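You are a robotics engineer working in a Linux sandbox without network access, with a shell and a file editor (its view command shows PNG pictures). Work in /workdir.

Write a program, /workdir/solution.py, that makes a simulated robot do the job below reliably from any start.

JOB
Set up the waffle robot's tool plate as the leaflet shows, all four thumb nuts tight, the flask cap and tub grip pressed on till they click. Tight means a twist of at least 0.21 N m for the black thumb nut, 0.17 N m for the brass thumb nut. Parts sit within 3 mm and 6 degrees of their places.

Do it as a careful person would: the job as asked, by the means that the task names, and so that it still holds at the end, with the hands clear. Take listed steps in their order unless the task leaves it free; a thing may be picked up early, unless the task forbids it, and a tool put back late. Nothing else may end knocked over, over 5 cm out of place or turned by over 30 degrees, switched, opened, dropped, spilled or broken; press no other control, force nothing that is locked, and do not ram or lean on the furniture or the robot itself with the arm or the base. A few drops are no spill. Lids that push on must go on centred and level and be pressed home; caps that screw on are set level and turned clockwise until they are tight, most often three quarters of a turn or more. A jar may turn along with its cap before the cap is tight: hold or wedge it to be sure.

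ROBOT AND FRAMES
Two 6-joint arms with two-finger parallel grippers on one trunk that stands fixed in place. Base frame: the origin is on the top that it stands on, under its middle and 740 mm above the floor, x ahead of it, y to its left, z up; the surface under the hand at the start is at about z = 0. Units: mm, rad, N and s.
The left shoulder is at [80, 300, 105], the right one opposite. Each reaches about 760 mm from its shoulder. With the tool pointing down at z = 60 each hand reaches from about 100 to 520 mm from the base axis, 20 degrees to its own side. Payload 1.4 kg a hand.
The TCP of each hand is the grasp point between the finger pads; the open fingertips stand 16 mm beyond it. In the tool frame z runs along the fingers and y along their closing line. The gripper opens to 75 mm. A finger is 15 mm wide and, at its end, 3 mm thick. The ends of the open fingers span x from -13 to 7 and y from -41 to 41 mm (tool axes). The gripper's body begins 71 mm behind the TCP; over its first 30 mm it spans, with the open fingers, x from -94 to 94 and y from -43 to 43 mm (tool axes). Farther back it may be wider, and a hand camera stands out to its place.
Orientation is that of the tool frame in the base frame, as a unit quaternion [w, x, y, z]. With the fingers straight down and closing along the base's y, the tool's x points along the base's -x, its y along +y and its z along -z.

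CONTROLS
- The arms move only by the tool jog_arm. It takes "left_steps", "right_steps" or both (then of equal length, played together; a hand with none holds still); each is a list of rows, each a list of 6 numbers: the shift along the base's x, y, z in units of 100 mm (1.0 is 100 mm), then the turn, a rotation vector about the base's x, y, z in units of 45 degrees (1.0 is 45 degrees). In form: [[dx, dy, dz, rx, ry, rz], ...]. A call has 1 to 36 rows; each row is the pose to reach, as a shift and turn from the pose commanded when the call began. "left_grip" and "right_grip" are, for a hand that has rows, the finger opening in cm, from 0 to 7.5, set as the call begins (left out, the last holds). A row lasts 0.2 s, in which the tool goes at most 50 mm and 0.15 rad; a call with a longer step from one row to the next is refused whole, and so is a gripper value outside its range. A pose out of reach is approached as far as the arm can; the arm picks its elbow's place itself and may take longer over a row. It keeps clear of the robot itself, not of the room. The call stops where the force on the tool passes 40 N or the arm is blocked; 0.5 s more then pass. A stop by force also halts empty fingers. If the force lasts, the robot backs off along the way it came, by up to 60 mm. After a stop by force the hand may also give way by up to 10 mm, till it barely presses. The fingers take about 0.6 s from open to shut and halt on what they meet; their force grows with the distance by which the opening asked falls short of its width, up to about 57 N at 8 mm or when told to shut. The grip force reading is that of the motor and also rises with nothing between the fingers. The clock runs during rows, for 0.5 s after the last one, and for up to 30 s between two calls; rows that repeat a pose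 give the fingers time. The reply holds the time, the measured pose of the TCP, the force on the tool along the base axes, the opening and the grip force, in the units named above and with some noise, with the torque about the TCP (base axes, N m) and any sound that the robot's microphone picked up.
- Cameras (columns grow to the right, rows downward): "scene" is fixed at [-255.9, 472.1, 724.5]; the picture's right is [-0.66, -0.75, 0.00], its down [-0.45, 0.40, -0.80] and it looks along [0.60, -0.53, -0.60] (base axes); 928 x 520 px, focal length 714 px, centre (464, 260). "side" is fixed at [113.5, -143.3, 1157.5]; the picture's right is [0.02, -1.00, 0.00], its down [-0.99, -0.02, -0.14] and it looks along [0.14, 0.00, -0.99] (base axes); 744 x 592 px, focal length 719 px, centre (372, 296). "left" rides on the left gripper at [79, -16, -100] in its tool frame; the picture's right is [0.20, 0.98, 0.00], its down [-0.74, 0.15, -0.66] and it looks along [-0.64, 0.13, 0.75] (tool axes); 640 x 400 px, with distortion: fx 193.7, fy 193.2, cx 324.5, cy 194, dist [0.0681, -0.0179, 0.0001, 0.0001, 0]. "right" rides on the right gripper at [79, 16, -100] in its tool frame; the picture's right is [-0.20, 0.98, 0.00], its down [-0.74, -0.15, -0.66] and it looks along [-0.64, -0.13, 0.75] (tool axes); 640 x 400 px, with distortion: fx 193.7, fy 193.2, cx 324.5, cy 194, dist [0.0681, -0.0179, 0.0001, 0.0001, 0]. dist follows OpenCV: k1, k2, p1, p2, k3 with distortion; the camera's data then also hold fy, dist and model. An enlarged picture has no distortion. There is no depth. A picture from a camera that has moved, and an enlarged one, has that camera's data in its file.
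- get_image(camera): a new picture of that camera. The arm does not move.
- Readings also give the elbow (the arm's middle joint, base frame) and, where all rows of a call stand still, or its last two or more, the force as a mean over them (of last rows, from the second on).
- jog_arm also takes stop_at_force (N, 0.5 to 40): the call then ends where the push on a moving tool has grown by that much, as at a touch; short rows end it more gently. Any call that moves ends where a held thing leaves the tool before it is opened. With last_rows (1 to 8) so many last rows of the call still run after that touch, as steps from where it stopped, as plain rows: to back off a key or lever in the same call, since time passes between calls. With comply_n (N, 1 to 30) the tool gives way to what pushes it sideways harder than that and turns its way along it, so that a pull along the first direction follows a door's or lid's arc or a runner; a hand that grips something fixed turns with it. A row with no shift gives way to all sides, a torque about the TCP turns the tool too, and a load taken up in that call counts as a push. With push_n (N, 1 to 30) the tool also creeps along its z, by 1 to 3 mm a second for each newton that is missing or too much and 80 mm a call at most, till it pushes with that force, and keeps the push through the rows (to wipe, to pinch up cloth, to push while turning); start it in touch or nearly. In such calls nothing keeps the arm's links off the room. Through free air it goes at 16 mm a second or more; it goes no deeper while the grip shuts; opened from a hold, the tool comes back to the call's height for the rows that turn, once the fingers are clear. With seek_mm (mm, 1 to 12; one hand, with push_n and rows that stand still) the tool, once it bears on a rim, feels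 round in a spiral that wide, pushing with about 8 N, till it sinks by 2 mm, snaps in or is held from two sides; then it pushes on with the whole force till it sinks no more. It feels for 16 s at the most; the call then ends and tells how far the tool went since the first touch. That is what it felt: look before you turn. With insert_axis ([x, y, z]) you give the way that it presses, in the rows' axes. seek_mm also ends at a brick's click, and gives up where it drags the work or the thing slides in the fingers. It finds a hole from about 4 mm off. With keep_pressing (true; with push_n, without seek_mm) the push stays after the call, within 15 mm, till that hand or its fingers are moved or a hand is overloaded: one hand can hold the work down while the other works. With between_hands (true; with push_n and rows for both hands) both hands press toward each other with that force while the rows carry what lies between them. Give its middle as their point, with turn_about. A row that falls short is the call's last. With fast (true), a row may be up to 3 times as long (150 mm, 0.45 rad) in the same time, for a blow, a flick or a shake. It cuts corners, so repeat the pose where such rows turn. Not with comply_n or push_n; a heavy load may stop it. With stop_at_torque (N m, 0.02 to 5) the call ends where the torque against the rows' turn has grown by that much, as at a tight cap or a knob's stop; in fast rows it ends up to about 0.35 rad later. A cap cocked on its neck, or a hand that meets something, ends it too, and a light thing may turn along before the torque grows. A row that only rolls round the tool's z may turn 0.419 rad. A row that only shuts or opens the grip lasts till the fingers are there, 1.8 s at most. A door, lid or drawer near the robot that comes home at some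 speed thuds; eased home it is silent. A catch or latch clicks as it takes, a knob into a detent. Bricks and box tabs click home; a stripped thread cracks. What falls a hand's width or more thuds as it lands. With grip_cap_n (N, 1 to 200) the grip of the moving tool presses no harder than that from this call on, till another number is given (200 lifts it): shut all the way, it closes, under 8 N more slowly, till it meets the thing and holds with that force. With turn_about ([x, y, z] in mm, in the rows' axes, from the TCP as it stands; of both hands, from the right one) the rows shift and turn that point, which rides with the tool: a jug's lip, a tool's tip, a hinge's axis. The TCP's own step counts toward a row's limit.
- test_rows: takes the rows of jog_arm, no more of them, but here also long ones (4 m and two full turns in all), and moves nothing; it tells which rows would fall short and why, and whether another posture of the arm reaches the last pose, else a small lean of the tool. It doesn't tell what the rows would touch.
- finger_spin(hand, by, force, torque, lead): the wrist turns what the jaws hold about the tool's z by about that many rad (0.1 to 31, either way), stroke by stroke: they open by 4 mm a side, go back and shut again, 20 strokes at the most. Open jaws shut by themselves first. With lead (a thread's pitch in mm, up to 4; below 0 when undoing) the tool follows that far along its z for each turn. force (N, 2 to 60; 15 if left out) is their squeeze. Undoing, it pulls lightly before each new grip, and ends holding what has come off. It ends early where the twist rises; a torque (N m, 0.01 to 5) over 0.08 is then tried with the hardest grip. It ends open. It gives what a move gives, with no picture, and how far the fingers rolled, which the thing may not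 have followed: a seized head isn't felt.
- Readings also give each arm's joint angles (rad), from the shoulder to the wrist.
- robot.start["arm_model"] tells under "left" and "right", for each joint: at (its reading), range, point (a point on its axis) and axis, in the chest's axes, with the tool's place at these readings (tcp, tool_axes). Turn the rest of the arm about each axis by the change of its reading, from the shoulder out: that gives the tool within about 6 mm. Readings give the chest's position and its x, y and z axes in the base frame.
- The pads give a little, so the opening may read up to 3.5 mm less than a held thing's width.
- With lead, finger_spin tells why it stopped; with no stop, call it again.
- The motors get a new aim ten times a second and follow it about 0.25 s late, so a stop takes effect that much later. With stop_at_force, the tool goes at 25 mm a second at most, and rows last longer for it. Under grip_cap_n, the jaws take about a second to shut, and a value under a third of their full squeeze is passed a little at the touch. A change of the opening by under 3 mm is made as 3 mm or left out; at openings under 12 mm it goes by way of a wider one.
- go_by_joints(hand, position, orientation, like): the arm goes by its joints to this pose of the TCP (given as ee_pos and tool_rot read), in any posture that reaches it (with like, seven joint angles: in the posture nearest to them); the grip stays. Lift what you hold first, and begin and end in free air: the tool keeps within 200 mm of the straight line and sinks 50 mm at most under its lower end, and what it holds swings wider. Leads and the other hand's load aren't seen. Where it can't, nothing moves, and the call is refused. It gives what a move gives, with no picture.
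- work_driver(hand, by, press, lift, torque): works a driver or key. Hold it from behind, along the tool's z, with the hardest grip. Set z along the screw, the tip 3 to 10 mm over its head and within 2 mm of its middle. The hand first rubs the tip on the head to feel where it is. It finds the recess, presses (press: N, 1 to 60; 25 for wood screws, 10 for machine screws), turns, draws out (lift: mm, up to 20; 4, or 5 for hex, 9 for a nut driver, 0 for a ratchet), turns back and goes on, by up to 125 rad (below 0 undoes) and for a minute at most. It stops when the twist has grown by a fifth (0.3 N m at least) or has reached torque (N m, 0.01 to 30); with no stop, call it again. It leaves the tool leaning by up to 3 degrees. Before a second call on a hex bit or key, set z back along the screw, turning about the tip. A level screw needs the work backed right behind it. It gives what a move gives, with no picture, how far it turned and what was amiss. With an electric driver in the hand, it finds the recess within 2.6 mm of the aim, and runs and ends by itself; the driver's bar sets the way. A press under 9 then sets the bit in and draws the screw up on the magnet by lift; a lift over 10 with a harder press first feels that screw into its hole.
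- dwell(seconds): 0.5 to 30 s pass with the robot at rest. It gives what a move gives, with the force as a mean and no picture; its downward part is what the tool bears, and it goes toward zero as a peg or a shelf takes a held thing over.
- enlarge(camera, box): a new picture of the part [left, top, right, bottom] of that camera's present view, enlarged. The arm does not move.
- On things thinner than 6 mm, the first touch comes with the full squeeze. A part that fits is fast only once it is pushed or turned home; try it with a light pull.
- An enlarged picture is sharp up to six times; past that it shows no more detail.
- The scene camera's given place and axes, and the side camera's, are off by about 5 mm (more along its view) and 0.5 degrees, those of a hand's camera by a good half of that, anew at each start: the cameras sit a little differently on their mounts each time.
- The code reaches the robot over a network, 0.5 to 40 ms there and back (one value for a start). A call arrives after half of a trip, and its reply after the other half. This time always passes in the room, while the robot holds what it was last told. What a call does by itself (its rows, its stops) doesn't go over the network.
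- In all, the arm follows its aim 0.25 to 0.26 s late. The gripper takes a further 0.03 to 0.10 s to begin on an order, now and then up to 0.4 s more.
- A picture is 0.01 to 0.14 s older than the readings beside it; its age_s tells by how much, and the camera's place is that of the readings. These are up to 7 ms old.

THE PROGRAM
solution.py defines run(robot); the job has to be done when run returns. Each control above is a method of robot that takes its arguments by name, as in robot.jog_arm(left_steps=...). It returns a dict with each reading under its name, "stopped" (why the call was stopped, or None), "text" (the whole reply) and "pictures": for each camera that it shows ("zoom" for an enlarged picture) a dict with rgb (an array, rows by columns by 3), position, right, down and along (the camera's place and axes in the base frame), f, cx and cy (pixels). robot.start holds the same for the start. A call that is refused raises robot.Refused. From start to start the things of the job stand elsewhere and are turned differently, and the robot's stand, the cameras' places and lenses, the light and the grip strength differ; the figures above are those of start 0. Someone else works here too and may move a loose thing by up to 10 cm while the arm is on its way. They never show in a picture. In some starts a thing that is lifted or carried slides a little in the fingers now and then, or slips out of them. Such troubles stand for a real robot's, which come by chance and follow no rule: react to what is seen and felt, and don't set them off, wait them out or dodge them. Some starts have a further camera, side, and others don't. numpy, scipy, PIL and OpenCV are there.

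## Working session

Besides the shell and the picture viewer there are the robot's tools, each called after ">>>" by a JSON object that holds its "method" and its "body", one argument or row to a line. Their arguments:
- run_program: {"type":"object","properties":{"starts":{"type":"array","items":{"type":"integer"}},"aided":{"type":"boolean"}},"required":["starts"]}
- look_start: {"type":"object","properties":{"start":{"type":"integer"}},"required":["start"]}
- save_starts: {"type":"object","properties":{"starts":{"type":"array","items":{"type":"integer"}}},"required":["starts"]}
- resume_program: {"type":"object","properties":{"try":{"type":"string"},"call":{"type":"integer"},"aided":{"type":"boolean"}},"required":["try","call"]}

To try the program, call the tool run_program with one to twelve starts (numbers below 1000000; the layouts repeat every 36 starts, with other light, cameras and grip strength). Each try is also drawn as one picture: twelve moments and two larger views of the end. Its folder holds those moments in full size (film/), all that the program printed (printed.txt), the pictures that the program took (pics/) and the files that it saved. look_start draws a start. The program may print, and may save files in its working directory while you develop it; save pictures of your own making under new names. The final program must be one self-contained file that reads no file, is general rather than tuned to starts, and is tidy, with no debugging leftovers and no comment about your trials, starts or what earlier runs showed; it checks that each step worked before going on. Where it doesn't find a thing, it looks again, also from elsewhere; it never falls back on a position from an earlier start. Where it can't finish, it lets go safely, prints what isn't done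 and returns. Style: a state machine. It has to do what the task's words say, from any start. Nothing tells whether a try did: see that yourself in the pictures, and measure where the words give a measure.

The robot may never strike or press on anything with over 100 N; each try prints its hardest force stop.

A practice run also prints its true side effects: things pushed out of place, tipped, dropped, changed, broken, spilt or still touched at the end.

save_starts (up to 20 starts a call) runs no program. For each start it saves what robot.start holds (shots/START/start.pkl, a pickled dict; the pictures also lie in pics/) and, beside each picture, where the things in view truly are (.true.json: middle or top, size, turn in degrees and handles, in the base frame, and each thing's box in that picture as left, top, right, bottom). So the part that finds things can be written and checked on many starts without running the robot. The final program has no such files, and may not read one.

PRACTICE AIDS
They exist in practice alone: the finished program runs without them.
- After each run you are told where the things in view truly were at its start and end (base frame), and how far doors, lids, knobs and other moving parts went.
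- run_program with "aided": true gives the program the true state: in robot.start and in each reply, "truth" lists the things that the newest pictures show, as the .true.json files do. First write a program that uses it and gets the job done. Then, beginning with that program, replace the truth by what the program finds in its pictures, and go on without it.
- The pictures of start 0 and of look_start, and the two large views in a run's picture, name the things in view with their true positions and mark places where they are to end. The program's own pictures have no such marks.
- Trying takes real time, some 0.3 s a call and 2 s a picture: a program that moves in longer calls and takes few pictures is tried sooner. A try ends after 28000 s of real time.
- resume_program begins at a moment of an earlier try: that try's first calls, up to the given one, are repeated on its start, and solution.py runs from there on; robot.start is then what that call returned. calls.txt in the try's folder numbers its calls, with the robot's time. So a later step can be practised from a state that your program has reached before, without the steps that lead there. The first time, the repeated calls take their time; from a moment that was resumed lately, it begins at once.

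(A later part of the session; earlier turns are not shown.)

```bash
cd /workdir && cat dev/cfg.json && wc -l src/*.py && cat src/h_planner.py
```

```text
{"keep":0,"resume":"033_start19/s0480_choose.pkl","script":"/workdir/tmp/s1.py"}
    94 src/a_geometry.py
    87 src/b_kinematics.py
   367 src/c_shapes.py
   276 src/d_views.py
   161 src/e_parts.py
   344 src/f_world.py
   104 src/f_world2.py
   254 src/g_finder.py
   115 src/g_hunt.py
   250 src/h_planner.py
   250 src/i_rig.py
   491 src/j_job.py
  2793 total
from g_hunt import *

# ----------------------------------------------------------------------------------- planner


@dataclass
class Move:
    """One pick and the placing that follows it."""
    hand: str
    grasp: np.ndarray  # the tool's pose in the part's frame
    centre: np.ndarray
    width: float
    twin: np.ndarray  # the symmetry by which the part is taken
    skew: float  # by how much the fingers meet it askew
    target: np.ndarray  # where the part is set down; for a final move, the symmetry at its goal
    final: bool


def skewed(tools, centres, skew):
    """Tool poses turned about upright axes through the centres (columns)."""
    turned = turn(Z, skew) @ tools
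    turned[..., 3:] += centres - turn(Z, skew) @ centres
    return turned


def approach_opening(width, skew=0.0):
    return np.minimum(width + 14 + 50 * abs(skew), OPEN)


def release_opening(width):
    return width + 5


class Grasps:
    """All the ways to hold one kind of part."""

    def __init__(self, kind):
        self.kind, rows = kind, []
        for pinch, side, angle, less in itertools.product(kind.pinches, (1, -1), range(0, 360, 10),
                                                          (0, 2, 4)):
            closing = pinch.axis * side
            along = rot(closing * angle * DEG) @ (Y if closing[2] else -Z)
            origin = pinch.centre + along * (pinch.depth - less - FINGER_PROFILE[0, 0])
            if side > 0 or kind.folds == 1 or closing[2]:
                rows.append((frame(np.c_[np.cross(closing, along), closing, along], origin),
                             (*pinch.centre, 1), pinch.width, pinch.cost + 0.3 * less))
        self.tools, self.centres, self.widths, self.costs = map(np.array, zip(*rows))
        self._clear = {}

    def clear_of_part(self, pose):
        """Which grasps come from above and past the part itself, as it lies at a pose."""
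        up = pose[2, :3]
        key = tuple(np.round(up * 4) + 0.0)
        if key not in self._clear:
            level = frame(pose[:3, :3], (0, 0, 100))
            tools, terrain = level @ self.tools, Terrain([(self.kind.shape, level)], room=False)
            clear = (tools[:, 2, 2] < -np.cos(62 * DEG)) & (abs(tools[:, 2, 1]) < 0.5)
            for openings in (approach_opening(self.widths), self.widths + 8):
                clear[clear] = terrain.admits(tools[clear], openings[clear])
            self._clear[key] = clear
        return self._clear[key]

    def rate(self, world, terrain, poses, rise, openings, spare=1.5 * DEG, skew=0.0):
        """What it costs each hand to use each grasp at each pose: [pose, hand, grasp]."""
        costs = np.full((len(poses), 2, len(self.tools)), np.inf)
        at, grasp = np.nonzero([self.clear_of_part(pose) for pose in poses])
        tools = skewed(poses[at] @ self.tools[grasp], poses[at] @ self.centres[grasp, :, None], skew)
        tilt = np.arccos(np.clip(-tools[:, 2, 2], -1, 1))
        own = self.costs[grasp] + 2.5 * tilt ** 2 + 0.3 * tilt
        spares = np.array([np.minimum(*(world.solve(hand, shift(z=height) @ tools)[1]
                                        for height in (0, rise))) for hand in SIDES])
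        palms = tools[:, :2] @ (-44, 0, -70, 1)
        inner = np.array([norm(palms - shoulder(hand)[:2]) for hand in SIDES])
        usable = spares > spare
        for hand, pose in world.shunned:
            alike = (tools[:, :3, :3] * pose[:3, :3]).sum((1, 2)) > 1 + 2 * np.cos(15 * DEG)
            usable[list(SIDES).index(hand)] &= ~alike | (norm(tools[:, :3, 3] - pose[:3, 3]) > 12)
        tried = usable.any(0)
        tried[tried] = terrain.admits(tools[tried], openings[grasp[tried]])
        for i in range(2):
            good = usable[i] & tried
            strain = 2 * np.exp(-spares[i, good] / (4 * DEG)) + 4 * ramp(inner[i, good], 190, 130)
            costs[at[good], i, grasp[good]] = own[good] + strain
        return costs


def stopovers(world, kind, rests, terrain, count):
    """Free places on the table or the plate where a part can be set down and taken anew."""
    random = np.random.default_rng(0)
    points = outline_points(kind.shape)
    for rest in rests:
        wanted = count if kind.folds or abs(rest[2, 2]) < 0.9 else count // 8
        draws = random.uniform((130, -480, -np.pi), (480, 480, np.pi), (12 * wanted, 3))
        draws[::2, 1] /= 3
        draws = draws[abs(draws[:, 1] - world.named('plate')[0].local[1, 3]) < 520]
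        middle = apply(rest, kind.shape.middle)
        poses = np.array([shift(x, y) @ turn(Z, yaw) @ shift(*-middle[:2]) @ rest for x, y, yaw in draws])
        floor = terrain.under(terrain.bare, poses, points)[1].min(1)
        ceiling = terrain.under(terrain.broad, poses, points)[1].max(1)
        poses[:, 2, 3] += floor
        yield from poses[(ceiling - floor < 1) & ((floor < 1) | (abs(floor - PLATE_TOP) < 1))][:wanted]


REGRASP_COST = 5.0


def plan_move(world, body, step, goal, grasps, count=120):
    """The first move of the cheapest way to bring a body to its goal, or None."""
    kind, terrain = body.kind, terrain_of(world, but=[body])
    twins, skew = kind.symmetries, 0.0
    picks = grasps.rate(world, terrain, body.local @ twins, 10, approach_opening(grasps.widths))
    if not np.isfinite(picks).any():
        around = terrain_of(world)
        for skew in np.array([10, -10, 20, -20, 30, -30, 40, -40]) * DEG:
            picks = grasps.rate(world, around, body.local @ twins, 5,
                                approach_opening(grasps.widths, skew), 0.5 * DEG, skew)
            if np.isfinite(picks).any():
                break
    ends = grasps.rate(world, terrain, goal @ twins, step.travel + 8, release_opening(grasps.widths),
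                       3 * DEG)
    tilt = np.arccos(np.clip(-grasps.tools[:, 2, 2], -1, 1))
    ends += (30 if step.clicks else 6) * tilt ** 2
    targets, placings = twins, ends
    if not np.isfinite(picks).any() or not np.isfinite(ends).any():
        return None
    if skew or (picks.min(0) + ends.min(0)).min() > picks.min() + ends.min() + REGRASP_COST:
        up = body.local[2, :3] @ twins[:, :3, :3]
        way = next((i for i, rest in enumerate(kind.rests) if (up @ rest[2, :3]).max() > 0.8), 0)
        rests = [rest for i, rest in enumerate(kind.rests) if i == way or rest[2, 2] > (0.9, -0.5)[way > 0]]
        stops = np.array(list(stopovers(world, kind, rests, terrain, count)))
        turned = (stops[:, None] @ twins).reshape(-1, 4, 4)
        stays = grasps.rate(world, terrain, turned, 15, approach_opening(grasps.widths), 4 * DEG)
        targets = np.r_[targets, turned]
        for _ in range(3):
            onward = (stays + placings.min(0)).reshape(len(stops), -1).min(1) + REGRASP_COST
            onward += 0.05 * stops[:, 2, 3]
            placings = np.r_[ends, stays + np.repeat(onward, len(twins))[:, None, None]]
        if skew:
            placings[:len(twins)] = np.inf
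    totals = picks + placings.min(0)
    if not np.isfinite(totals).any():
        return None
    twin, hand, grasp = np.unravel_index(totals.argmin(), totals.shape)
    target = placings[:, hand, grasp].argmin()
    return Move(list(SIDES)[hand], grasps.tools[grasp], grasps.centres[grasp], grasps.widths[grasp],
                twins[twin], skew, targets[target], target < len(twins))


FORK = 10.0  # the opening with which a part is pushed
FORKS = grid(range(-30, 31, 10), range(-40, 41, 10), (0, 180)) * DEG  # the tool's lean, cant and roll


def forks_behind(body, terrain, bearing):
    """Tool poses from which the fingers, a little open, push a part along a bearing."""
    kind, tips, ahead = body.kind, fingers_at(FORK), rot(Z * bearing) @ X
    middle = apply(body.local, Z * np.mean(kind.core[2:]))
    tools = np.array([shift(*middle) @ turn(Z, bearing) @ turn(Y, lean) @ turn(X, cant) @ turn(Z, roll)
                      @ FINGERS_DOWN @ shift(z=-8) for lean, cant, roll in FORKS])
    tools[:, 2, 3] += lowest(kind.shape, body.local) + 3 - terrain.under(terrain.bare, tools, tips)[0].min(1)
    for _ in range(int(kind.shape.radius + 10)):
        tools[terrain.gap(terrain.narrow, shift(*3 * ahead) @ tools, tips) < 1.2, :3, 3] -= 2 * ahead
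    return tools


def plan_shoves(world, body, grasps):
    """Ways to push a part to where it can be gripped, the best first: hand, tool's pose and shift."""
    kind, openings, shoves = body.kind, np.full(len(FORKS), FORK), []
    everything, others = terrain_of(world), terrain_of(world, but=[body])
    for bearing in np.arange(0, 360, 15) * DEG:
        tools, ahead = forks_behind(body, everything, bearing), rot(Z * bearing) @ X
        free = everything.admits(tools, openings)
        for length in range(0, 101, 10):
            ends, there = shift(*length * ahead) @ tools, shift(*(length - 6) * ahead) @ body.local
            spares = [world.solve(hand, np.array([ends, shift(z=15) @ ends]))[1].min(0) for hand in SIDES]
            free = free & others.admits(ends, openings) & (np.array(spares) > 2 * DEG)
            if not free.any() or length and abs(others.gap(others.bare, there, outline_points(kind.shape))) > 2:
                break
            if length in (40, 70, 100):
                ease = grasps.rate(world, others, there @ kind.symmetries, 15, approach_opening(grasps.widths)).min()
                shoves += [(ease + length / 40 + 4 * norm(FORKS[j, :2]) ** 2, list(SIDES)[i], tools[j], length * ahead)
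                           for i, j in np.argwhere(free & np.isfinite(ease))]
    return [shove[1:] for shove in sorted(shoves, key=lambda shove: shove[0])]


def plan_stroke(world, body, seat):
    """The hand, and the tool's poses on a nut, for the longest clockwise stroke on it."""
    pinch = body.kind.pinches[0]
    grasp = shift(z=pinch.centre[2] - pinch.depth + FINGER_PROFILE[0, 0] + 0.5) @ FINGERS_DOWN
    grasps = np.array([turn(Z, -angle * DEG) @ grasp for angle in range(0, 720, 5)])
    tools = shift(*seat) @ grasps
    free = terrain_of(world, but=[body]).admits(tools, np.full(len(tools), pinch.width + 12))
    strokes = []
    for hand in SIDES:
        good = free & (np.minimum(*(world.solve(hand, shift(z=z) @ tools)[1] for z in (0, 25))) > 5 * DEG)
        for fits, run in itertools.groupby(range(len(tools)), good.__getitem__):
            strokes.append((hand, grasps[list(run) if fits else []]))
    return max(strokes, key=lambda stroke: len(stroke[1]))


def raised(world, hand, tools, heights):
    """Tool poses lifted by each of the heights and leant outward as far as the arm needs it.

    Gives the poses, their joint readings and whether they are in reach, as [pose, height].
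    """
    outward = unit((tools[:, :3, 3] - shoulder(hand)) * (1, 1, 0))
    leans = np.cross(outward, Z)[:, None] * (np.arange(0, 70, 2) * DEG)[:, None]
    turns = Rotation.from_rotvec(leans.reshape(-1, 3)).as_matrix().reshape(len(tools), 1, -1, 3, 3)
    poses = np.tile(tools[:, None, None], (1, len(heights), turns.shape[2], 1, 1))
    poses[..., :3, :3] = turns @ poses[..., :3, :3]
    poses[..., 2, 3] += np.array(heights)[:, None]
    joints, spare = world.solve(hand, poses)
    good = spare >= np.clip(world.solve(hand, tools)[1], 0, 1.5 * DEG)[:, None, None] - 1e-6
    first = (*np.indices(good.shape[:2]), np.where(good.any(2), good.argmax(2), spare.argmax(2)))
    return poses[first], joints[first], good.any(2)


def plan_lookout(world, point, used):
    """A hand and its joint readings for a good view of a point, away from the eyes already used."""
    arms, wrists = ((-25, 12), (-10, 5), (5, -5), (20, -20), (35, -42)), ((0, 0), (20, -90), (-20, 90))
    postures = [(hand, posture(hand, (yaw, *arm, pitch, *wrist))) for hand, yaw, arm, pitch, wrist
                in itertools.product(SIDES, range(-80, 91, 10), arms, (-6, -25), wrists)]
    tools = np.array([tool_pose(hand, joints) for hand, joints in postures])
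    cameras = tools @ np.array([camera_mount(hand) for hand, _ in postures])
    eyes = cameras[:, :3, 3]
    seen = np.einsum('nab,na->nb', cameras[:, :3, :3], point - eyes)
    costs = 250 * norm(unit(seen) - unit(np.array([0, -0.2, 1]))) + abs(norm(seen) - 260)
    costs += 250 * sum(ramp(norm(eyes - eye), 170, 40) for eye in used)
    heights = np.maximum(terrain_of(world).broad, 100)
    costs[Terrain.gap(heights, tools, np.r_[BODY_POINTS, fingers_at(OPEN)]) < 30] = np.inf
    return postures[costs.argmin()]


def plan_way(world, hand, goal, opening, floor=0.0):
    """Joint readings that take the hand and its load over everything to the goal readings."""
    start = world.joints[hand]
    line = np.linspace(start, goal, int(max(abs(goal - start) * (30, 30, 25, 20, 20, 11))) + 2)
    tools = np.array([world.tool(hand, joints) for joints in line])
    loads = [apply(body.local, outline_points(body.kind.shape)) for body in world.found() if body.hand == hand]
    points = np.vstack([BODY_POINTS, fingers_at(opening)[::3], *loads])
    poses, joints, in_reach = raised(world, hand, tools, np.arange(0, 330, 10))
    joints += (line - world.solve(hand, tools)[0])[:, None]
    terrain = terrain_of(world)
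    floor = max(floor, PLATE_TOP, min(tallest(world.missing()), 140))
    blocked = terrain.gap(np.maximum(terrain.broad, floor), poses, points) < 14
    levels = np.arange(blocked.shape[1])
    needs = np.minimum((blocked * (levels + 1)).max(1), (in_reach * levels).max(1))
    index = np.arange(len(line))
    chosen = (needs - np.maximum(abs(index[:, None] - index) - 1, 0)).max(1)
    chosen = np.minimum(chosen, (in_reach * levels).max(1))
    return np.r_[joints[0, :chosen[0]], joints[index, chosen], joints[-1, :chosen[-1]][::-1]]
```

```bash
cd /workdir && cat src/i_rig.py
```

```text
from h_planner import *

# --------------------------------------------------------------------------------------- rig

ROW_UNITS = np.repeat([100.0, np.pi / 4], 3)
DEAD_BANDS = np.array([0.05, 0.12, 0.1, 0.15, 0.19, 0.26]) * DEG
PARK = (-60, -8, -18, -8, 0, 0)


class Slipped(Exception):
    """The load has left the fingers."""


class Blocked(Exception):
    """A move through what should be free air was stopped."""


def distorted(picture, rays):
    """The pixels of a camera at which rays (x / z and y / z) arrive."""
    k1, k2 = picture.get('dist', (0, 0))[:2]
    square = np.minimum((rays ** 2).sum(-1, keepdims=True), 3.5)
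    return rays * (1 + k1 * square + k2 * square ** 2) * picture['f'] + (picture['cx'], picture['cy'])


def spaced(start, poses, fast):
    """The poses, with more between any two that lie too far apart for one row."""
    result = []
    for before, pose in zip([start, *poses], poses):
        twist = twist_between(before, pose)
        count = int(max(norm(twist[:3]) / 48, norm(twist[3:]) / 0.145) / (3 if fast else 1)) + 1
        result += [nudged(before, twist * (i + 1) / count) for i in range(count)]
    return result


def rows_from(start, poses):
    """The rows of a call that leads from the commanded pose through these poses."""
    rows = np.array([twist_between(start, pose) for pose in poses])
    for before, row in zip(rows, rows[1:]):
        if row[3:] @ before[3:] < -4:
            row[3:] -= 2 * np.pi * unit(row[3:])
    return (rows / ROW_UNITS).tolist()


class Servo:
    """Leads an arm's commands so that its soft, sticky joints end at the readings asked for.

    Each joint trails its command by a sag and, along its way, by a dead band. Both are learnt.
    """

    def __init__(self, hand, pose):
        self.hand, self.command, self.ways = hand, pose, np.zeros(6)
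        self.trails = np.c_[np.zeros(6), DEAD_BANDS]
        self.cov = np.array([np.diag([0.3 * DEG, 0.4 * band]) ** 2 for band in DEAD_BANDS])

    def lead(self, start, rows):
        """The poses to command for rows of joint readings."""
        poses = []
        for before, joints in zip([start, *rows], rows):
            self.ways = np.clip(self.ways + (joints - before) / (0.06 * DEG), -1, 1)
            self.cov[:, 0, 0] += (0.012 * DEG) ** 2 + (0.3 * DEG) ** 2 * norm(joints - before)
            poses.append(tool_pose(self.hand, joints + self.trails[:, 0] + self.trails[:, 1] * self.ways))
        return poses

    def learn(self, joints):
        """Takes in the readings at the end of a move through free air."""
        shares = np.c_[np.ones(6), self.ways]
        misses = solve_joints(self.hand, self.command)[0] - joints - (shares * self.trails).sum(1)
        shared = np.einsum('jab,jb->ja', self.cov, shares)
        gains = shared / ((shared * shares).sum(1, keepdims=True) + (0.07 * DEG) ** 2)
        self.trails += gains * misses[:, None]
        self.trails[:, 1] = np.clip(self.trails[:, 1], 0, 3 * DEAD_BANDS)
        self.cov -= gains[:, :, None] * shared[:, None]

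    def restart(self, pose):
        """After a stop, the robot goes on from its measured pose."""
        self.command, self.ways = pose, np.zeros(6)
        self.cov[:, 0, 0] += (0.2 * DEG) ** 2


class Rig:
    """The robot's arms and cameras, kept in step with the world."""

    def __init__(self, robot):
        self.robot, self.reply, self.lenses = robot, robot.start, robot.start['pictures']
        self.fixed_cameras = [camera for camera in self.lenses if camera not in SIDES]
        self.servos = {hand: Servo(hand, read_pose(robot.start, hand)) for hand in SIDES}
        self.camera_shifts = {hand: [] for hand in SIDES}
        self.world = World(self.fixed_cameras, {hand: self.readings(hand) for hand in SIDES})
        self.fingers_seen, self.parked, self.clicked = set(), set(), False
        self.moving, self.goal = None, np.eye(4)  # the hand that moved last, and where it was bound

    def gap(self, hand):
        return self.reply[hand + '_finger_gap']

    def readings(self, hand):
        return solve_joints(hand, read_pose(self.reply, hand))[0]

    def load(self, hand):
        return next((body for body in self.world.found() if body.hand == hand), None)

    def note(self, reply):
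        """Takes in the readings and sounds of a reply."""
        self.reply = reply
        heard = reply['text'].partition('heard:')[2]
        self.clicked |= 'click' in heard or 'snap' in heard
        for hand in SIDES:
            self.world.follow(hand, self.readings(hand))

    def play(self, hand, rows, touching=False, opening=None, **options):
        """Takes an arm through rows of joint readings. Tells whether it got to their end."""
        self.moving = hand
        self.parked.discard(hand)
        servo = self.servos[hand]
        commands = spaced(servo.command, servo.lead(self.world.joints[hand], rows), options.get('fast'))
        if opening is not None:
            options[hand + '_grip'] = float(opening) / 10
            commands.insert(0, servo.command)
        for call in np.array_split(commands, (len(commands) + 35) // 36):
            options[hand + '_steps'] = rows_from(servo.command, call)
            self.note(self.robot.jog_arm(**options))
            servo.command, load = call[-1], self.load(hand)
            stopped = self.reply['stopped'] or 'out of reach' in self.reply['text']
            if stopped:
                servo.restart(read_pose(self.reply, hand))
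            if load and self.gap(hand) < load.width - 6:
                raise Slipped
            if stopped:
                if not touching:
                    raise Blocked
                return False
        if not touching:
            servo.learn(self.readings(hand))
        return True

    def follow(self, hand, way, stride, sweep, **options):
        """Goes through a list of joint readings in rows of at most so many mm and rad."""
        way = np.r_[[self.world.joints[hand]], way]
        fine = np.vstack([np.linspace(start, end, int(abs(end - start).max() / 0.04) + 1, endpoint=False)
                          for start, end in zip(way, way[1:])] + [way[-1]])
        poses = [tool_pose(hand, joints) for joints in fine]
        twists = np.array([twist_between(*pair) for pair in zip(poses, poses[1:])])
        marks = np.r_[0, np.cumsum(np.maximum(norm(twists[:, :3]) / stride, norm(twists[:, 3:]) / sweep))]
        paces = np.ones(int(marks[-1]) + 1)
        if marks[-1] > 3 and stride > 15:
            paces = np.r_[0.3, 0.6, paces[2:], 0.6, 0.35, 0.15]
        rows = np.array([np.interp(np.cumsum(paces) / paces.sum() * marks[-1], marks, joint)
                         for joint in fine.T]).T
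        return self.play(hand, rows, **options)

    def trace(self, hand, poses, stride=8, sweep=0.08, **options):
        """Takes the tool through true poses that lie close together."""
        return self.follow(hand, [self.world.readings_for(hand, pose) for pose in poses], stride, sweep,
                           **options)

    def glide(self, hand, pose, stride=8, **options):
        return self.trace(hand, [pose], stride, **options)

    def settle(self, hand, pose, within):
        """Glides to a true pose and works off what the joints' friction leaves."""
        for _ in range(3):
            self.glide(hand, pose)
            error = twist_between(self.world.tool(hand), pose)
            if norm(error[:2]) < within and abs(error[2]) < 1.5 and norm(error[3:]) < 1.5 * within * DEG:
                break

    def rise(self, hand, height, **options):
        """Takes the tool straight up, leaning it where the arm needs that."""
        heights = np.linspace(0, height, int(height / 8) + 2)[1:]
        self.trace(hand, raised(self.world, hand, self.world.tool(hand)[None], heights)[0][0], **options)

    def make_room(self, hand):
        for other in SIDES:
            if other != hand:
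                self.park(other)

    def reaches(self, hand, pose):
        """Asks the robot whether its own body leaves room for the tool to come down to a pose."""
        self.make_room(hand)
        down = raised(self.world, hand, pose[None], [30, 15, 0])[1][0]
        way = plan_way(self.world, hand, down[0], OPEN)
        way = np.r_[way[np.linspace(0, len(way) - 1, 30).astype(int)], down]
        rows = rows_from(self.servos[hand].command, [tool_pose(hand, joints) for joints in way])
        return 'would meet' not in self.robot.test_rows(**{hand + '_steps': rows})['text']

    def swing(self, hand, joints, floor=0.0):
        """Takes an arm over everything to new joint readings, with the other arm out of the way."""
        self.make_room(hand)
        way = plan_way(self.world, hand, joints, self.gap(hand), floor)
        self.follow(hand, way, *((22, 0.11) if self.load(hand) else (32, 0.13)))

    def travel(self, hand, pose, above, floor=0.0):
        """Swings to a place straight over a true pose."""
        self.goal = pose
        self.swing(hand, raised(self.world, hand, pose[None], [above])[1][0, 0], floor)

    def descend(self, hand, pose, above):
        """Comes straight down to a place over a true pose."""
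        start = max((self.world.tool(hand) - pose)[2, 3], above)
        heights = np.linspace(start, above, int((start - above) / 10) + 2)[1:]
        self.trace(hand, raised(self.world, hand, pose[None], heights)[0][0], 14)

    def park(self, hand):
        if hand not in self.parked:
            floor = tallest(self.world.loose_parts())
            self.follow(hand, plan_way(self.world, hand, posture(hand, PARK), self.gap(hand), floor), 36, 0.13)
            self.parked.add(hand)

    def open(self, hand, opening):
        self.play(hand, [], True, opening)

    def shut(self, hand, force):
        self.play(hand, [], True, 0, grip_cap_n=force)

    def look(self, camera, points, focal=0.0):
        """A view of some points: one enlarged picture, or several for at least this focal length."""
        lens, world = self.lenses[camera], self.world
        size = np.array(lens['rgb'].shape[1::-1])
        pose = world.tool(camera) @ world.mount(camera) if camera in SIDES else picture_pose(lens)
        local = apply(inv(pose), points)
        rays = local[local[:, 2] > 25, :2] / local[local[:, 2] > 25, 2:]
        rays = rays[(abs(distorted(lens, rays) - size / 2) < size / 2).all(1)]
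        if not len(rays):
            return None
        low, high = rays.min(0), rays.max(0)
        span = size / (focal or min(6 * lens['f'], *(size / (high - low + 1e-3))))
        counts = np.ceil((high - low) / span * 1.03 if focal else np.ones(2)).astype(int)
        whole = self.robot.get_image(camera=camera)['pictures'][camera] if counts.max() > 1 else None
        tiles = []
        for place in grid(*[np.linspace(0, 1, count) if count > 1 else [0.5] for count in counts]):
            start = low + (high - low - span) * place
            if ((rays >= start) & (rays <= start + span)).all(1).any():
                pixels = np.clip(distorted(lens, start + span * grid((0, 1), (0, 1))), 0, size)
                box = [*pixels.min(0).tolist(), *pixels.max(0).tolist()]
                tiles.append(self.robot.enlarge(camera=camera, box=box)['pictures']['zoom'])
        return self._view(camera, stitch(whole, tiles) if whole else tiles[0])

    def _view(self, camera, picture):
        view, world = View(camera, picture), self.world
        if camera in SIDES:
            tool, shifts = view.given @ inv(camera_mount(camera)), self.camera_shifts[camera]
            shifts.append(read_pose(self.reply, camera)[:3, 3] - tool[:3, 3])
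            view.joints = solve_joints(camera, shift(*np.median(shifts, 0)) @ tool)[0]
            world.follow(camera, view.joints)
            if camera not in self.fingers_seen and self.gap(camera) > OPEN - 1 and world.observe_fingers(view):
                self.fingers_seen.add(camera)
            back, half = inv(world.mount(camera)), self.gap(camera) / 2
            view.screens = [(PALM, back), *[(FINGERS[side], back @ shift(y=side * half)) for side in FINGERS]]
        world.aim(view)
        block_robot(view, {hand: world.links(hand) for hand in SIDES})
        return view
```

```bash
cd /workdir && cat src/j_job.py
```

```text
from i_rig import *

# --------------------------------------------------------------------------------------- job

# Postures (of the right arm, in degrees) from which the hand's camera looks down on the table.
LOOKOUTS = ((25, 0, -10, -6, 20, -90), (15, 10, -20, -6, -20, 90), (-30, 0, -10, -6, -20, 90),
            (5, -14, 0, -6, 0, 0))
MORE_LOOKOUTS = ((55, 10, -20, -6, 0, 0), (-20, 15, -25, -6, 0, 0), (-65, 0, -10, -6, 0, 0),
                 (50, 0, -10, -6, -20, 90), (-60, 0, -10, -6, 20, -90), (20, 20, -30, -6, 0, 0))
MOST_TRIES, MOST_MISHAPS, MOST_PROBES = 12, 10, 16
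TABLE_POINTS = AREA[20:-10:10, 35:-35:10].reshape(-1, 3) + 10 * Z


def corners_of(shape, pose, margin):
    points = apply(pose, np.vstack(shape.solids))
    return (points[:, None] + margin * np.r_[np.eye(3), -np.eye(3)]).reshape(-1, 3)


class Job:
    """The state machine. Each state is a method that returns the next one."""

    def __init__(self, robot):
        self.rig = Rig(robot)
        self.world = self.rig.world
        self.steps, self.done = list(leaflet_steps()), {}
        self.grasps = {kind: Grasps(kind) for kind in KINDS.values() if kind.pinches}
        self.body = self.hand = self.move = self.stroke = self.taken_at = self.view = None
        self.tries = self.surveys = self.audits = self.mishaps = self.probes = self.strokes = 0
        self.hover, self.drags = 0.0, []

    def run(self):
        state = self.survey
        while state:
            try:
                state = state()
            except Slipped:
                state = self.lose_load
            except (Blocked, self.rig.robot.Refused):
                self.mishaps += 1
                state = self.back_off if self.mishaps < MOST_MISHAPS + 4 else self.abandon

    # -- what the states share

    @property
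    def step(self):
        return self.steps[0]

    @property
    def base(self):
        return self.world.named(self.step.base)[0]

    def goal(self, step=None):
        step = step or self.step
        return self.world.named(step.base)[0].local @ shift(*step.seat)

    def target(self):
        """Where the present move is to leave the part."""
        return self.goal() @ self.move.target if self.move.final else self.move.target

    def grasp_pose(self):
        pose, move = self.body.local, self.move
        return skewed(pose @ move.grasp, pose @ move.centre[:, None], move.skew)

    def placing_pose(self, height):
        """The tool's pose with the part so high over its target."""
        return shift(z=height) @ self.target() @ inv(self.body.local)

    def can_place(self):
        """Whether the part can still be set down, as it now sits between the fingers."""
        tool, terrain = self.placing_pose(0), terrain_of(self.world)
        return (self.world.solve(self.hand, tool)[1] > 0
                and terrain.gap(terrain.bare, tool, np.r_[BODY_POINTS, fingers_at(self.move.width + 3)]) > -1)

    def height(self):
        return (self.world.pose(self.body) - self.target())[2, 3]

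    def placed(self, height=0.0):
        """Whether the part is in its place, or at most so high over it. A click outweighs the sight."""
        body = self.body
        if body.clicked:
            return self.near_seat(body, self.step)
        return body.kind.sits(body.local, self.goal(), height + min(0.25 * (self.tries - 1), 1))

    def near_seat(self, body, step):
        if body.local is None or self.world.named(step.base)[0].local is None:
            return False
        return body.kind.mismatch(body.local, self.goal(step))[0] < 10

    def plan(self):
        """Finds a move for the part whose two ends the robot says it can reach."""
        world, body = self.world, self.body
        for _ in range(15):
            self.move = plan_move(world, body, self.step, self.goal(), self.grasps[body.kind])
            if not self.move:
                break
            self.hand, body.local = self.move.hand, body.local @ self.move.twin
            ends = self.grasp_pose(), self.target() @ self.move.grasp
            barred = [(self.hand, pose) for pose in ends if not self.rig.reaches(self.hand, pose)]
            if not barred:
                return True
            world.shunned += barred
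        return False

    def on_nut(self):
        """The tool's poses in a stroke on the nut."""
        return shift(*self.goal()[:2, 3], self.body.local[2, 3]) @ self.stroke

    def turn_back(self):
        """Lets go of the nut, returns to the stroke's start and sees how far down it is."""
        poses, tool = self.on_nut(), self.world.tool(self.hand)
        nearest = norm(rotvec(inv(tool) @ poses)).argmin()
        self.rig.trace(self.hand, poses[nearest::-1], 8, 0.38, opening=self.body.kind.core[0] + 12, fast=True)
        self.world.loosen(self.body, spread(0.05, 0.4, 0.05, 0))
        self.world.jostle(self.goal()[:3, 3])
        self.inspect()

    def ease_back(self, pose):
        """Turns a tight nut back from a tool pose until what it has dragged along is straight again."""
        for angle in np.array([3, 5, 6.5, 8]) * DEG:
            self.rig.glide(self.hand, about(self.goal()[:3, 3], np.r_[0, 0, 0, angle * Z]) @ pose, touching=True)
            if self.rig.reply[self.hand + '_moment'][2] < -0.14:
                break

    def view_from(self, camera, points=TABLE_POINTS):
        """A sharp view of as many of the points as a camera sees well."""
        if camera not in SIDES:
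            return self.rig.look(camera, points, 1.25 * norm(self.rig.lenses[camera]['position'] - 330 * X))
        local = apply(inv(self.world.tool(camera) @ self.world.mount(camera)), points)
        return self.rig.look(camera, points[(norm(local) < 570) & (local[:, 1] < 0.4 * local[:, 2])], 500)

    def look_round(self, camera, bar):
        """Looks for all missing parts. From the second survey on, they may lie any way."""
        view = self.view_from(camera)
        if view:
            scan(self.world, view, bar)
            for body in self.world.missing():
                if self.surveys > 1 and body.lead is None and not body.kind.fixed:
                    guess = Hunt(self.world, body).add(view, PLACES)
                    body.lead = guess.pose if guess and guess.support > body.kind.plain else None

    def hunt_for(self, body):
        """Looks from several sides round the place from which a part has gone."""
        likely = [body.lead]
        if self.steps and body.kind.name == self.step.part and self.base.local is not None:
            likely.append(shift(z=self.step.bearing) @ self.goal())
        hunt = Hunt(self.world, body, likely)
        point = middle = apply(body.lead, body.kind.shape.middle)
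        for _ in range(7):
            hand, joints = plan_lookout(self.world, point, [view.eye for view in hunt.views])
            self.rig.swing(hand, joints)
            view = self.view_from(hand, TABLE_POINTS[norm((TABLE_POINTS - point)[:, :2]) < 230])
            if view:
                self.world.observe(view)
                guess = hunt.add(view, PLACES[norm((PLACES - middle)[:, :2]) < 230])
                if guess and guess.certain:
                    hunt.enter(view, guess.pose)
                    break
                point = apply(guess.pose, body.kind.shape.middle) if guess else middle
        body.lead = None

    def inspect(self, *more, margin=14):
        """Takes a close picture of the part. Tells how well it shows, or 0 if it is not there."""
        body = self.body
        points = [corners_of(body.kind.shape, pose, margin) for pose in (self.world.pose(body), *more)]
        self.view = self.rig.look(self.hand, np.vstack(points))
        support = self.world.observe(self.view).get(body, 0.0) if self.view else 0.0
        body.sure |= support >= body.kind.support
        return support * (support >= body.kind.support)

    def let_go(self):
        """Opens the fingers a little and lifts them off the part."""
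        self.rig.open(self.hand, release_opening(self.move.width))
        self.rig.rise(self.hand, 28, touching=True)

    def lose_sight(self):
        self.world.forget(self.body)
        return self.search

    # -- the states

    def survey(self):
        rig, world = self.rig, self.world
        self.surveys += 1
        for hand in SIDES:
            rig.park(hand)
        for camera in rig.fixed_cameras:
            self.look_round(camera, 1.4)
        for lookouts, bar in ((LOOKOUTS, 1.4), (MORE_LOOKOUTS, 1.3)):
            for hand in SIDES:
                for count, lookout in enumerate(lookouts):
                    if world.missing() or self.surveys == 1 and lookouts is LOOKOUTS and count < 3:
                        rig.swing(hand, posture(hand, lookout))
                        self.look_round(hand, bar)
        return self.choose

    def search(self):
        for body in self.world.missing():
            if body.lead is not None:
                self.hunt_for(body)
        return self.choose

    def choose(self):
        """Plans the next move of the leaflet's present step."""
        world = self.world
        if not self.steps:
            return self.audit
        for body in world.loose_parts():
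            if body.local is not None and body.misses >= 2:
                world.forget(body)
        if any(body.lead is not None for body in world.missing()):
            return self.search
        bodies = [body for body in world.named(self.step.part) if body.local is not None and not body.fitted]
        if not bodies or self.base.local is None:
            return self.survey if self.surveys < 4 else self.finish
        self.tries += 1
        if self.tries > MOST_TRIES or self.mishaps >= MOST_MISHAPS:
            return self.finish
        bodies.sort(key=lambda body: norm((body.local - self.goal())[:2, 3]) * (body is not self.body))
        for self.body in bodies:
            if self.step.lead and self.placed(self.step.bearing):
                return self.reach_nut
            if self.placed() and self.body.clicked == self.step.clicks:
                return self.check
            if self.plan():
                return self.approach
        return self.shove if self.body.hunted else self.lose_sight()

    def shove(self):
        """Pushes a part that cannot be gripped where it lies to a better place."""
        rig, body = self.rig, self.body
        for self.hand, start, way in plan_shoves(self.world, body, self.grasps[body.kind])[:60]:
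            if rig.reaches(self.hand, start) and rig.reaches(self.hand, shift(*way) @ start):
                break
        else:
            return self.finish
        behind = inv(body.local) @ start
        rig.travel(self.hand, start, 40, tallest(self.world.loose_parts()))
        rig.open(self.hand, FORK)
        if self.inspect(margin=40):
            start = shift(*(body.local @ behind - start)[:2, 3]) @ start
            rig.descend(self.hand, start, 0)
            rig.trace(self.hand, [shift(*way * share) @ start for share in np.arange(1, 11) / 10], 5, touching=True)
            rig.rise(self.hand, 40, touching=True)
            body.local = shift(*way) @ body.local
        return self.lose_sight()

    def approach(self):
        """Comes down on the part in stages, looking each time whether it still lies as planned."""
        rig, hand, body, planned = self.rig, self.hand, self.body, self.body.local
        floor = tallest(self.world.loose_parts())
        top = apply(body.local, np.vstack(body.kind.shape.solids))[:, 2].max()
        low = np.clip(top + 25 - self.grasp_pose()[2, 3], 30, 60)
        high = max(floor + 32 - self.grasp_pose()[2, 3], low)
        rig.travel(hand, self.grasp_pose(), high, floor)
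        rig.open(hand, approach_opening(self.move.width, self.move.skew))
        self.world.loosen(body, spread(0.3, 0, 0, 0.5))
        supports = []
        for height, margin in ((high, 60), (low, 14), (10, 14))[int(high < low + 25):]:
            if height < high:
                rig.descend(hand, self.grasp_pose(), height)
            supports.append(self.inspect(margin=margin))
            if not supports[-1]:
                return self.lose_sight()
            if (body.kind.reversible or body.hunted) and height < high:
                body.local = right_way_round(self.world, self.view, body)
            distance, angle = body.kind.mismatch(body.local, planned)
            if distance > 6 or angle > 6 * DEG:
                return self.choose
        if body.hunted or max(supports) >= body.kind.plain:
            return self.grasp
        rig.rise(hand, 28)
        return self.lose_sight()

    def grasp(self):
        rig, hand, body, move = self.rig, self.hand, self.body, self.move
        rig.settle(hand, shift(z=4) @ self.grasp_pose(), 0.8)
        rig.glide(hand, self.grasp_pose(), touching=True)
        rig.shut(hand, body.kind.squeeze)
        if not move.width - 4.5 < rig.gap(hand) < move.width + 2 + 30 * abs(move.skew):
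            rig.open(hand, approach_opening(move.width, move.skew))
            rig.rise(hand, 28, touching=True)
            return self.lose_sight()
        tool = self.taken_at = self.world.tool(hand)
        pose, centre = body.local, (body.local @ move.centre)[:3]
        closing = (pose @ move.grasp)[:3, 1]
        squeezed = np.r_[tool[:3, 1] * ((tool[:3, 3] - centre) @ tool[:3, 1]), np.cross(closing, tool[:3, 1])]
        doubt = np.r_[0.4, 0.3, 0.3, np.array([0.6, 1, 0.6]) * DEG + abs(move.skew) / 2]
        self.world.take(body, hand, about(centre, squeezed) @ pose, doubt)
        body.width = move.width
        rig.rise(hand, 8)
        self.inspect()
        return self.carry

    def carry(self):
        travel = self.step.travel if self.move.final else 0
        self.rig.travel(self.hand, self.placing_pose(travel + 5), 8)
        self.world.loosen(self.body, spread(0.15, 0.15, 0.3, 0.3))
        if not self.inspect(self.target()):
            self.world.loosen(self.body, np.r_[4, 0.5, 4, 2 * DEG, 12 * DEG, 2 * DEG])
            if not self.inspect(margin=30):
                return self.put_back
        if not self.can_place():
            return self.put_back
        self.hover, self.probes = travel + 2, 0
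        return self.align if self.move.final else self.set_down

    def set_down(self):
        self.rig.glide(self.hand, self.placing_pose(4))
        self.rig.glide(self.hand, self.placing_pose(-0.5), 2, touching=True)
        return self.release

    def put_back(self):
        """Sets the part down where it was taken."""
        rig, hand, body = self.rig, self.hand, self.body
        tool = self.taken_at
        tool = shift(z=max(self.world.floor(tool[:3, 3]) - lowest(body.kind.shape, tool @ body.local), 0)) @ tool
        rig.travel(hand, tool, 15)
        rig.descend(hand, tool, 4)
        rig.glide(hand, tool, 2, touching=True)
        self.move.final = False
        return self.release

    def align(self):
        """Holds the part just over its seat, by sight."""
        self.probes += 1
        if self.probes > MOST_PROBES or not self.can_place():
            return self.put_back
        for _ in range(3):
            self.rig.glide(self.hand, self.placing_pose(self.hover), touching=self.hover < self.step.travel)
            self.inspect(self.target())
            error = twist_between(self.world.pose(self.body), self.target())
            if norm(error[:2]) < 0.8 and norm(error[3:]) < DEG:
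                break
        return self.insert

    def insert(self):
        """Lowers the part. If it stands on a rim, the next try goes a little to one side."""
        rig, hand, step = self.rig, self.hand, self.step
        radius, angle = 0.45 * np.sqrt(max(self.probes - 2, 0)), 2.4 * self.probes
        aside = shift(radius * np.cos(angle), radius * np.sin(angle))
        end, seated = step.bearing - 2, step.bearing + (0.9 + 0.1 * self.probes if step.lead else 2)
        rig.clicked = False
        for height in np.r_[np.arange(self.hover - 7, end + 3, -6), end]:
            rig.glide(hand, aside @ self.placing_pose(height), 3, touching=True)
            if step.clicks and rig.clicked:
                break
            if self.height() > (max(height + 2.8, seated) if height > end else seated):
                self.world.jostle(self.goal()[:3, 3])
                self.hover = min(self.height() + 3.5, step.travel + 2)
                return self.align
        self.world.jostle(self.goal()[:3, 3])
        return self.press if step.clicks else self.release

    def press(self):
        """Pushes harder and harder until the click."""
        rig, hand = self.rig, self.hand
        for height in self.height() - np.arange(3, 19, 3):
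            if not rig.clicked:
                rig.glide(hand, self.placing_pose(height), 2, touching=True)
        rig.glide(hand, self.placing_pose(self.height()), 3, touching=True)
        if rig.clicked:
            self.body.clicked = True
            return self.release
        self.hover = self.step.travel + 2
        return self.align

    def release(self):
        world, body = self.world, self.body
        if self.move.final:
            height = self.step.bearing if self.step.lead else 0
            world.put(body, shift(z=height) @ self.target(), spread(0.6, 0.9, 0.9, 1), self.base)
        else:
            world.put(body, world.settled(body.kind, world.pose(body)), spread(1.5, 0.1, 0.1, 2))
        self.let_go()
        if not self.inspect():
            return self.lose_sight()
        return self.check if self.move.final and not self.step.lead else self.choose

    def reach_nut(self):
        rig, body = self.rig, self.body
        self.hand, self.stroke = plan_stroke(self.world, body, self.goal()[:3, 3])
        rig.travel(self.hand, self.on_nut()[0], 25)
        rig.open(self.hand, body.kind.core[0] + 12)
        self.inspect()
        rig.settle(self.hand, self.on_nut()[0], 1.5)
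        self.strokes, self.drags = 0, []
        return self.run_down

    def run_down(self):
        """One stroke with a light grip, which ends where the nut begins to bear."""
        rig, hand, body = self.rig, self.hand, self.body
        self.strokes += 1
        if self.strokes > 20:
            rig.rise(hand, 28)
            return self.choose
        drops = np.arange(len(self.stroke)) * self.step.lead / 72
        poses = [shift(z=-drop) @ pose for drop, pose in zip(drops, self.on_nut())]
        free = rig.trace(hand, poses, 8, 0.38, touching=True, opening=0, grip_cap_n=26, stop_at_torque=0.1,
                         fast=True)
        drag = rig.reply[hand + '_moment'][2]
        if free:
            body.local = shift(z=-drops[-1]) @ body.local
            self.drags.append(drag)
        self.turn_back()
        return self.run_down if free and drag < np.median(self.drags) + 0.1 else self.tighten

    def tighten(self):
        """Turns the nut in small steps with a firm grip until the twist is well over its mark."""
        rig, hand, twists = self.rig, self.hand, [0, 0]
        rig.shut(hand, self.body.kind.squeeze)
        for pose in self.on_nut()[1:15]:
            rig.glide(hand, pose, touching=True)
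            twists.append(rig.reply[hand + '_moment'][2] - np.median(self.drags or [0.1]))
            if min(twists[-2:]) > max(1.5 * self.step.twist, 0.28):
                break
        if min(twists[-2:]) < 1.25 * self.step.twist:
            self.turn_back()
            return self.run_down
        if self.base.kind.play:
            self.ease_back(pose)
        rig.open(hand, self.body.kind.core[0] + 12)
        rig.rise(hand, 28)
        self.world.jostle(self.goal()[:3, 3])
        self.inspect()
        return self.check

    def check(self):
        body = self.body
        if not self.placed():
            return self.choose
        twins = body.local @ body.kind.symmetries
        body.local = twins[norm(rotvec(inv(self.goal()) @ twins)).argmin()]
        body.fitted, self.tries, self.world.shunned = True, 0, []
        self.done[self.steps.pop(0)] = body
        return self.choose

    def audit(self):
        """Looks the whole plate over. A step whose part has left its place is done again."""
        world, plate = self.world, self.world.named('plate')[0].local
        self.audits += 1
        for along in (-100, 0, 100):
            hand, joints = plan_lookout(world, apply(plate, (along, 0, 40)), [])
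            self.rig.swing(hand, joints)
            view = self.view_from(hand, apply(plate, grid(range(-170, 171, 20), range(-100, 101, 20), (0, 110))))
            if view:
                world.observe(view)
        for body in self.done.values():
            if body.misses >= 3:
                world.forget(body)
                self.hunt_for(body)
        for step, body in list(self.done.items()):
            body.fitted = self.near_seat(body, step)
            if not body.fitted:
                self.steps.append(step)
                del self.done[step]
        return self.choose if self.steps and self.audits < 3 else self.finish

    def lose_load(self):
        self.world.forget(self.body)
        self.rig.open(self.hand, OPEN)
        self.rig.rise(self.hand, 30, touching=True)
        return self.search

    def back_off(self):
        """After an unforeseen touch or a refused move, goes up and takes stock."""
        hand = self.rig.moving
        if hand == self.hand:
            self.world.shunned.append((hand, self.rig.goal))
        self.rig.rise(hand, 30, touching=True)
        if self.rig.load(hand):
            return self.put_back
        self.look_round(hand, 1.4)
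        return self.choose

    def finish(self):
        for hand in SIDES:
            self.rig.park(hand)
        return self.report

    def abandon(self):
        """When the arms can no longer be led, lets go where they are."""
        still = {f'{hand}_steps': [[0] * 6] * 4 for hand in SIDES}
        self.rig.robot.jog_arm(left_grip=OPEN / 10, right_grip=OPEN / 10, **still)
        return self.report

    def report(self):
        print('Not done: ' + ', '.join(step.label for step in self.steps) if self.steps else 'The plate is set up.')


def run(robot):
    Job(robot).run()
```

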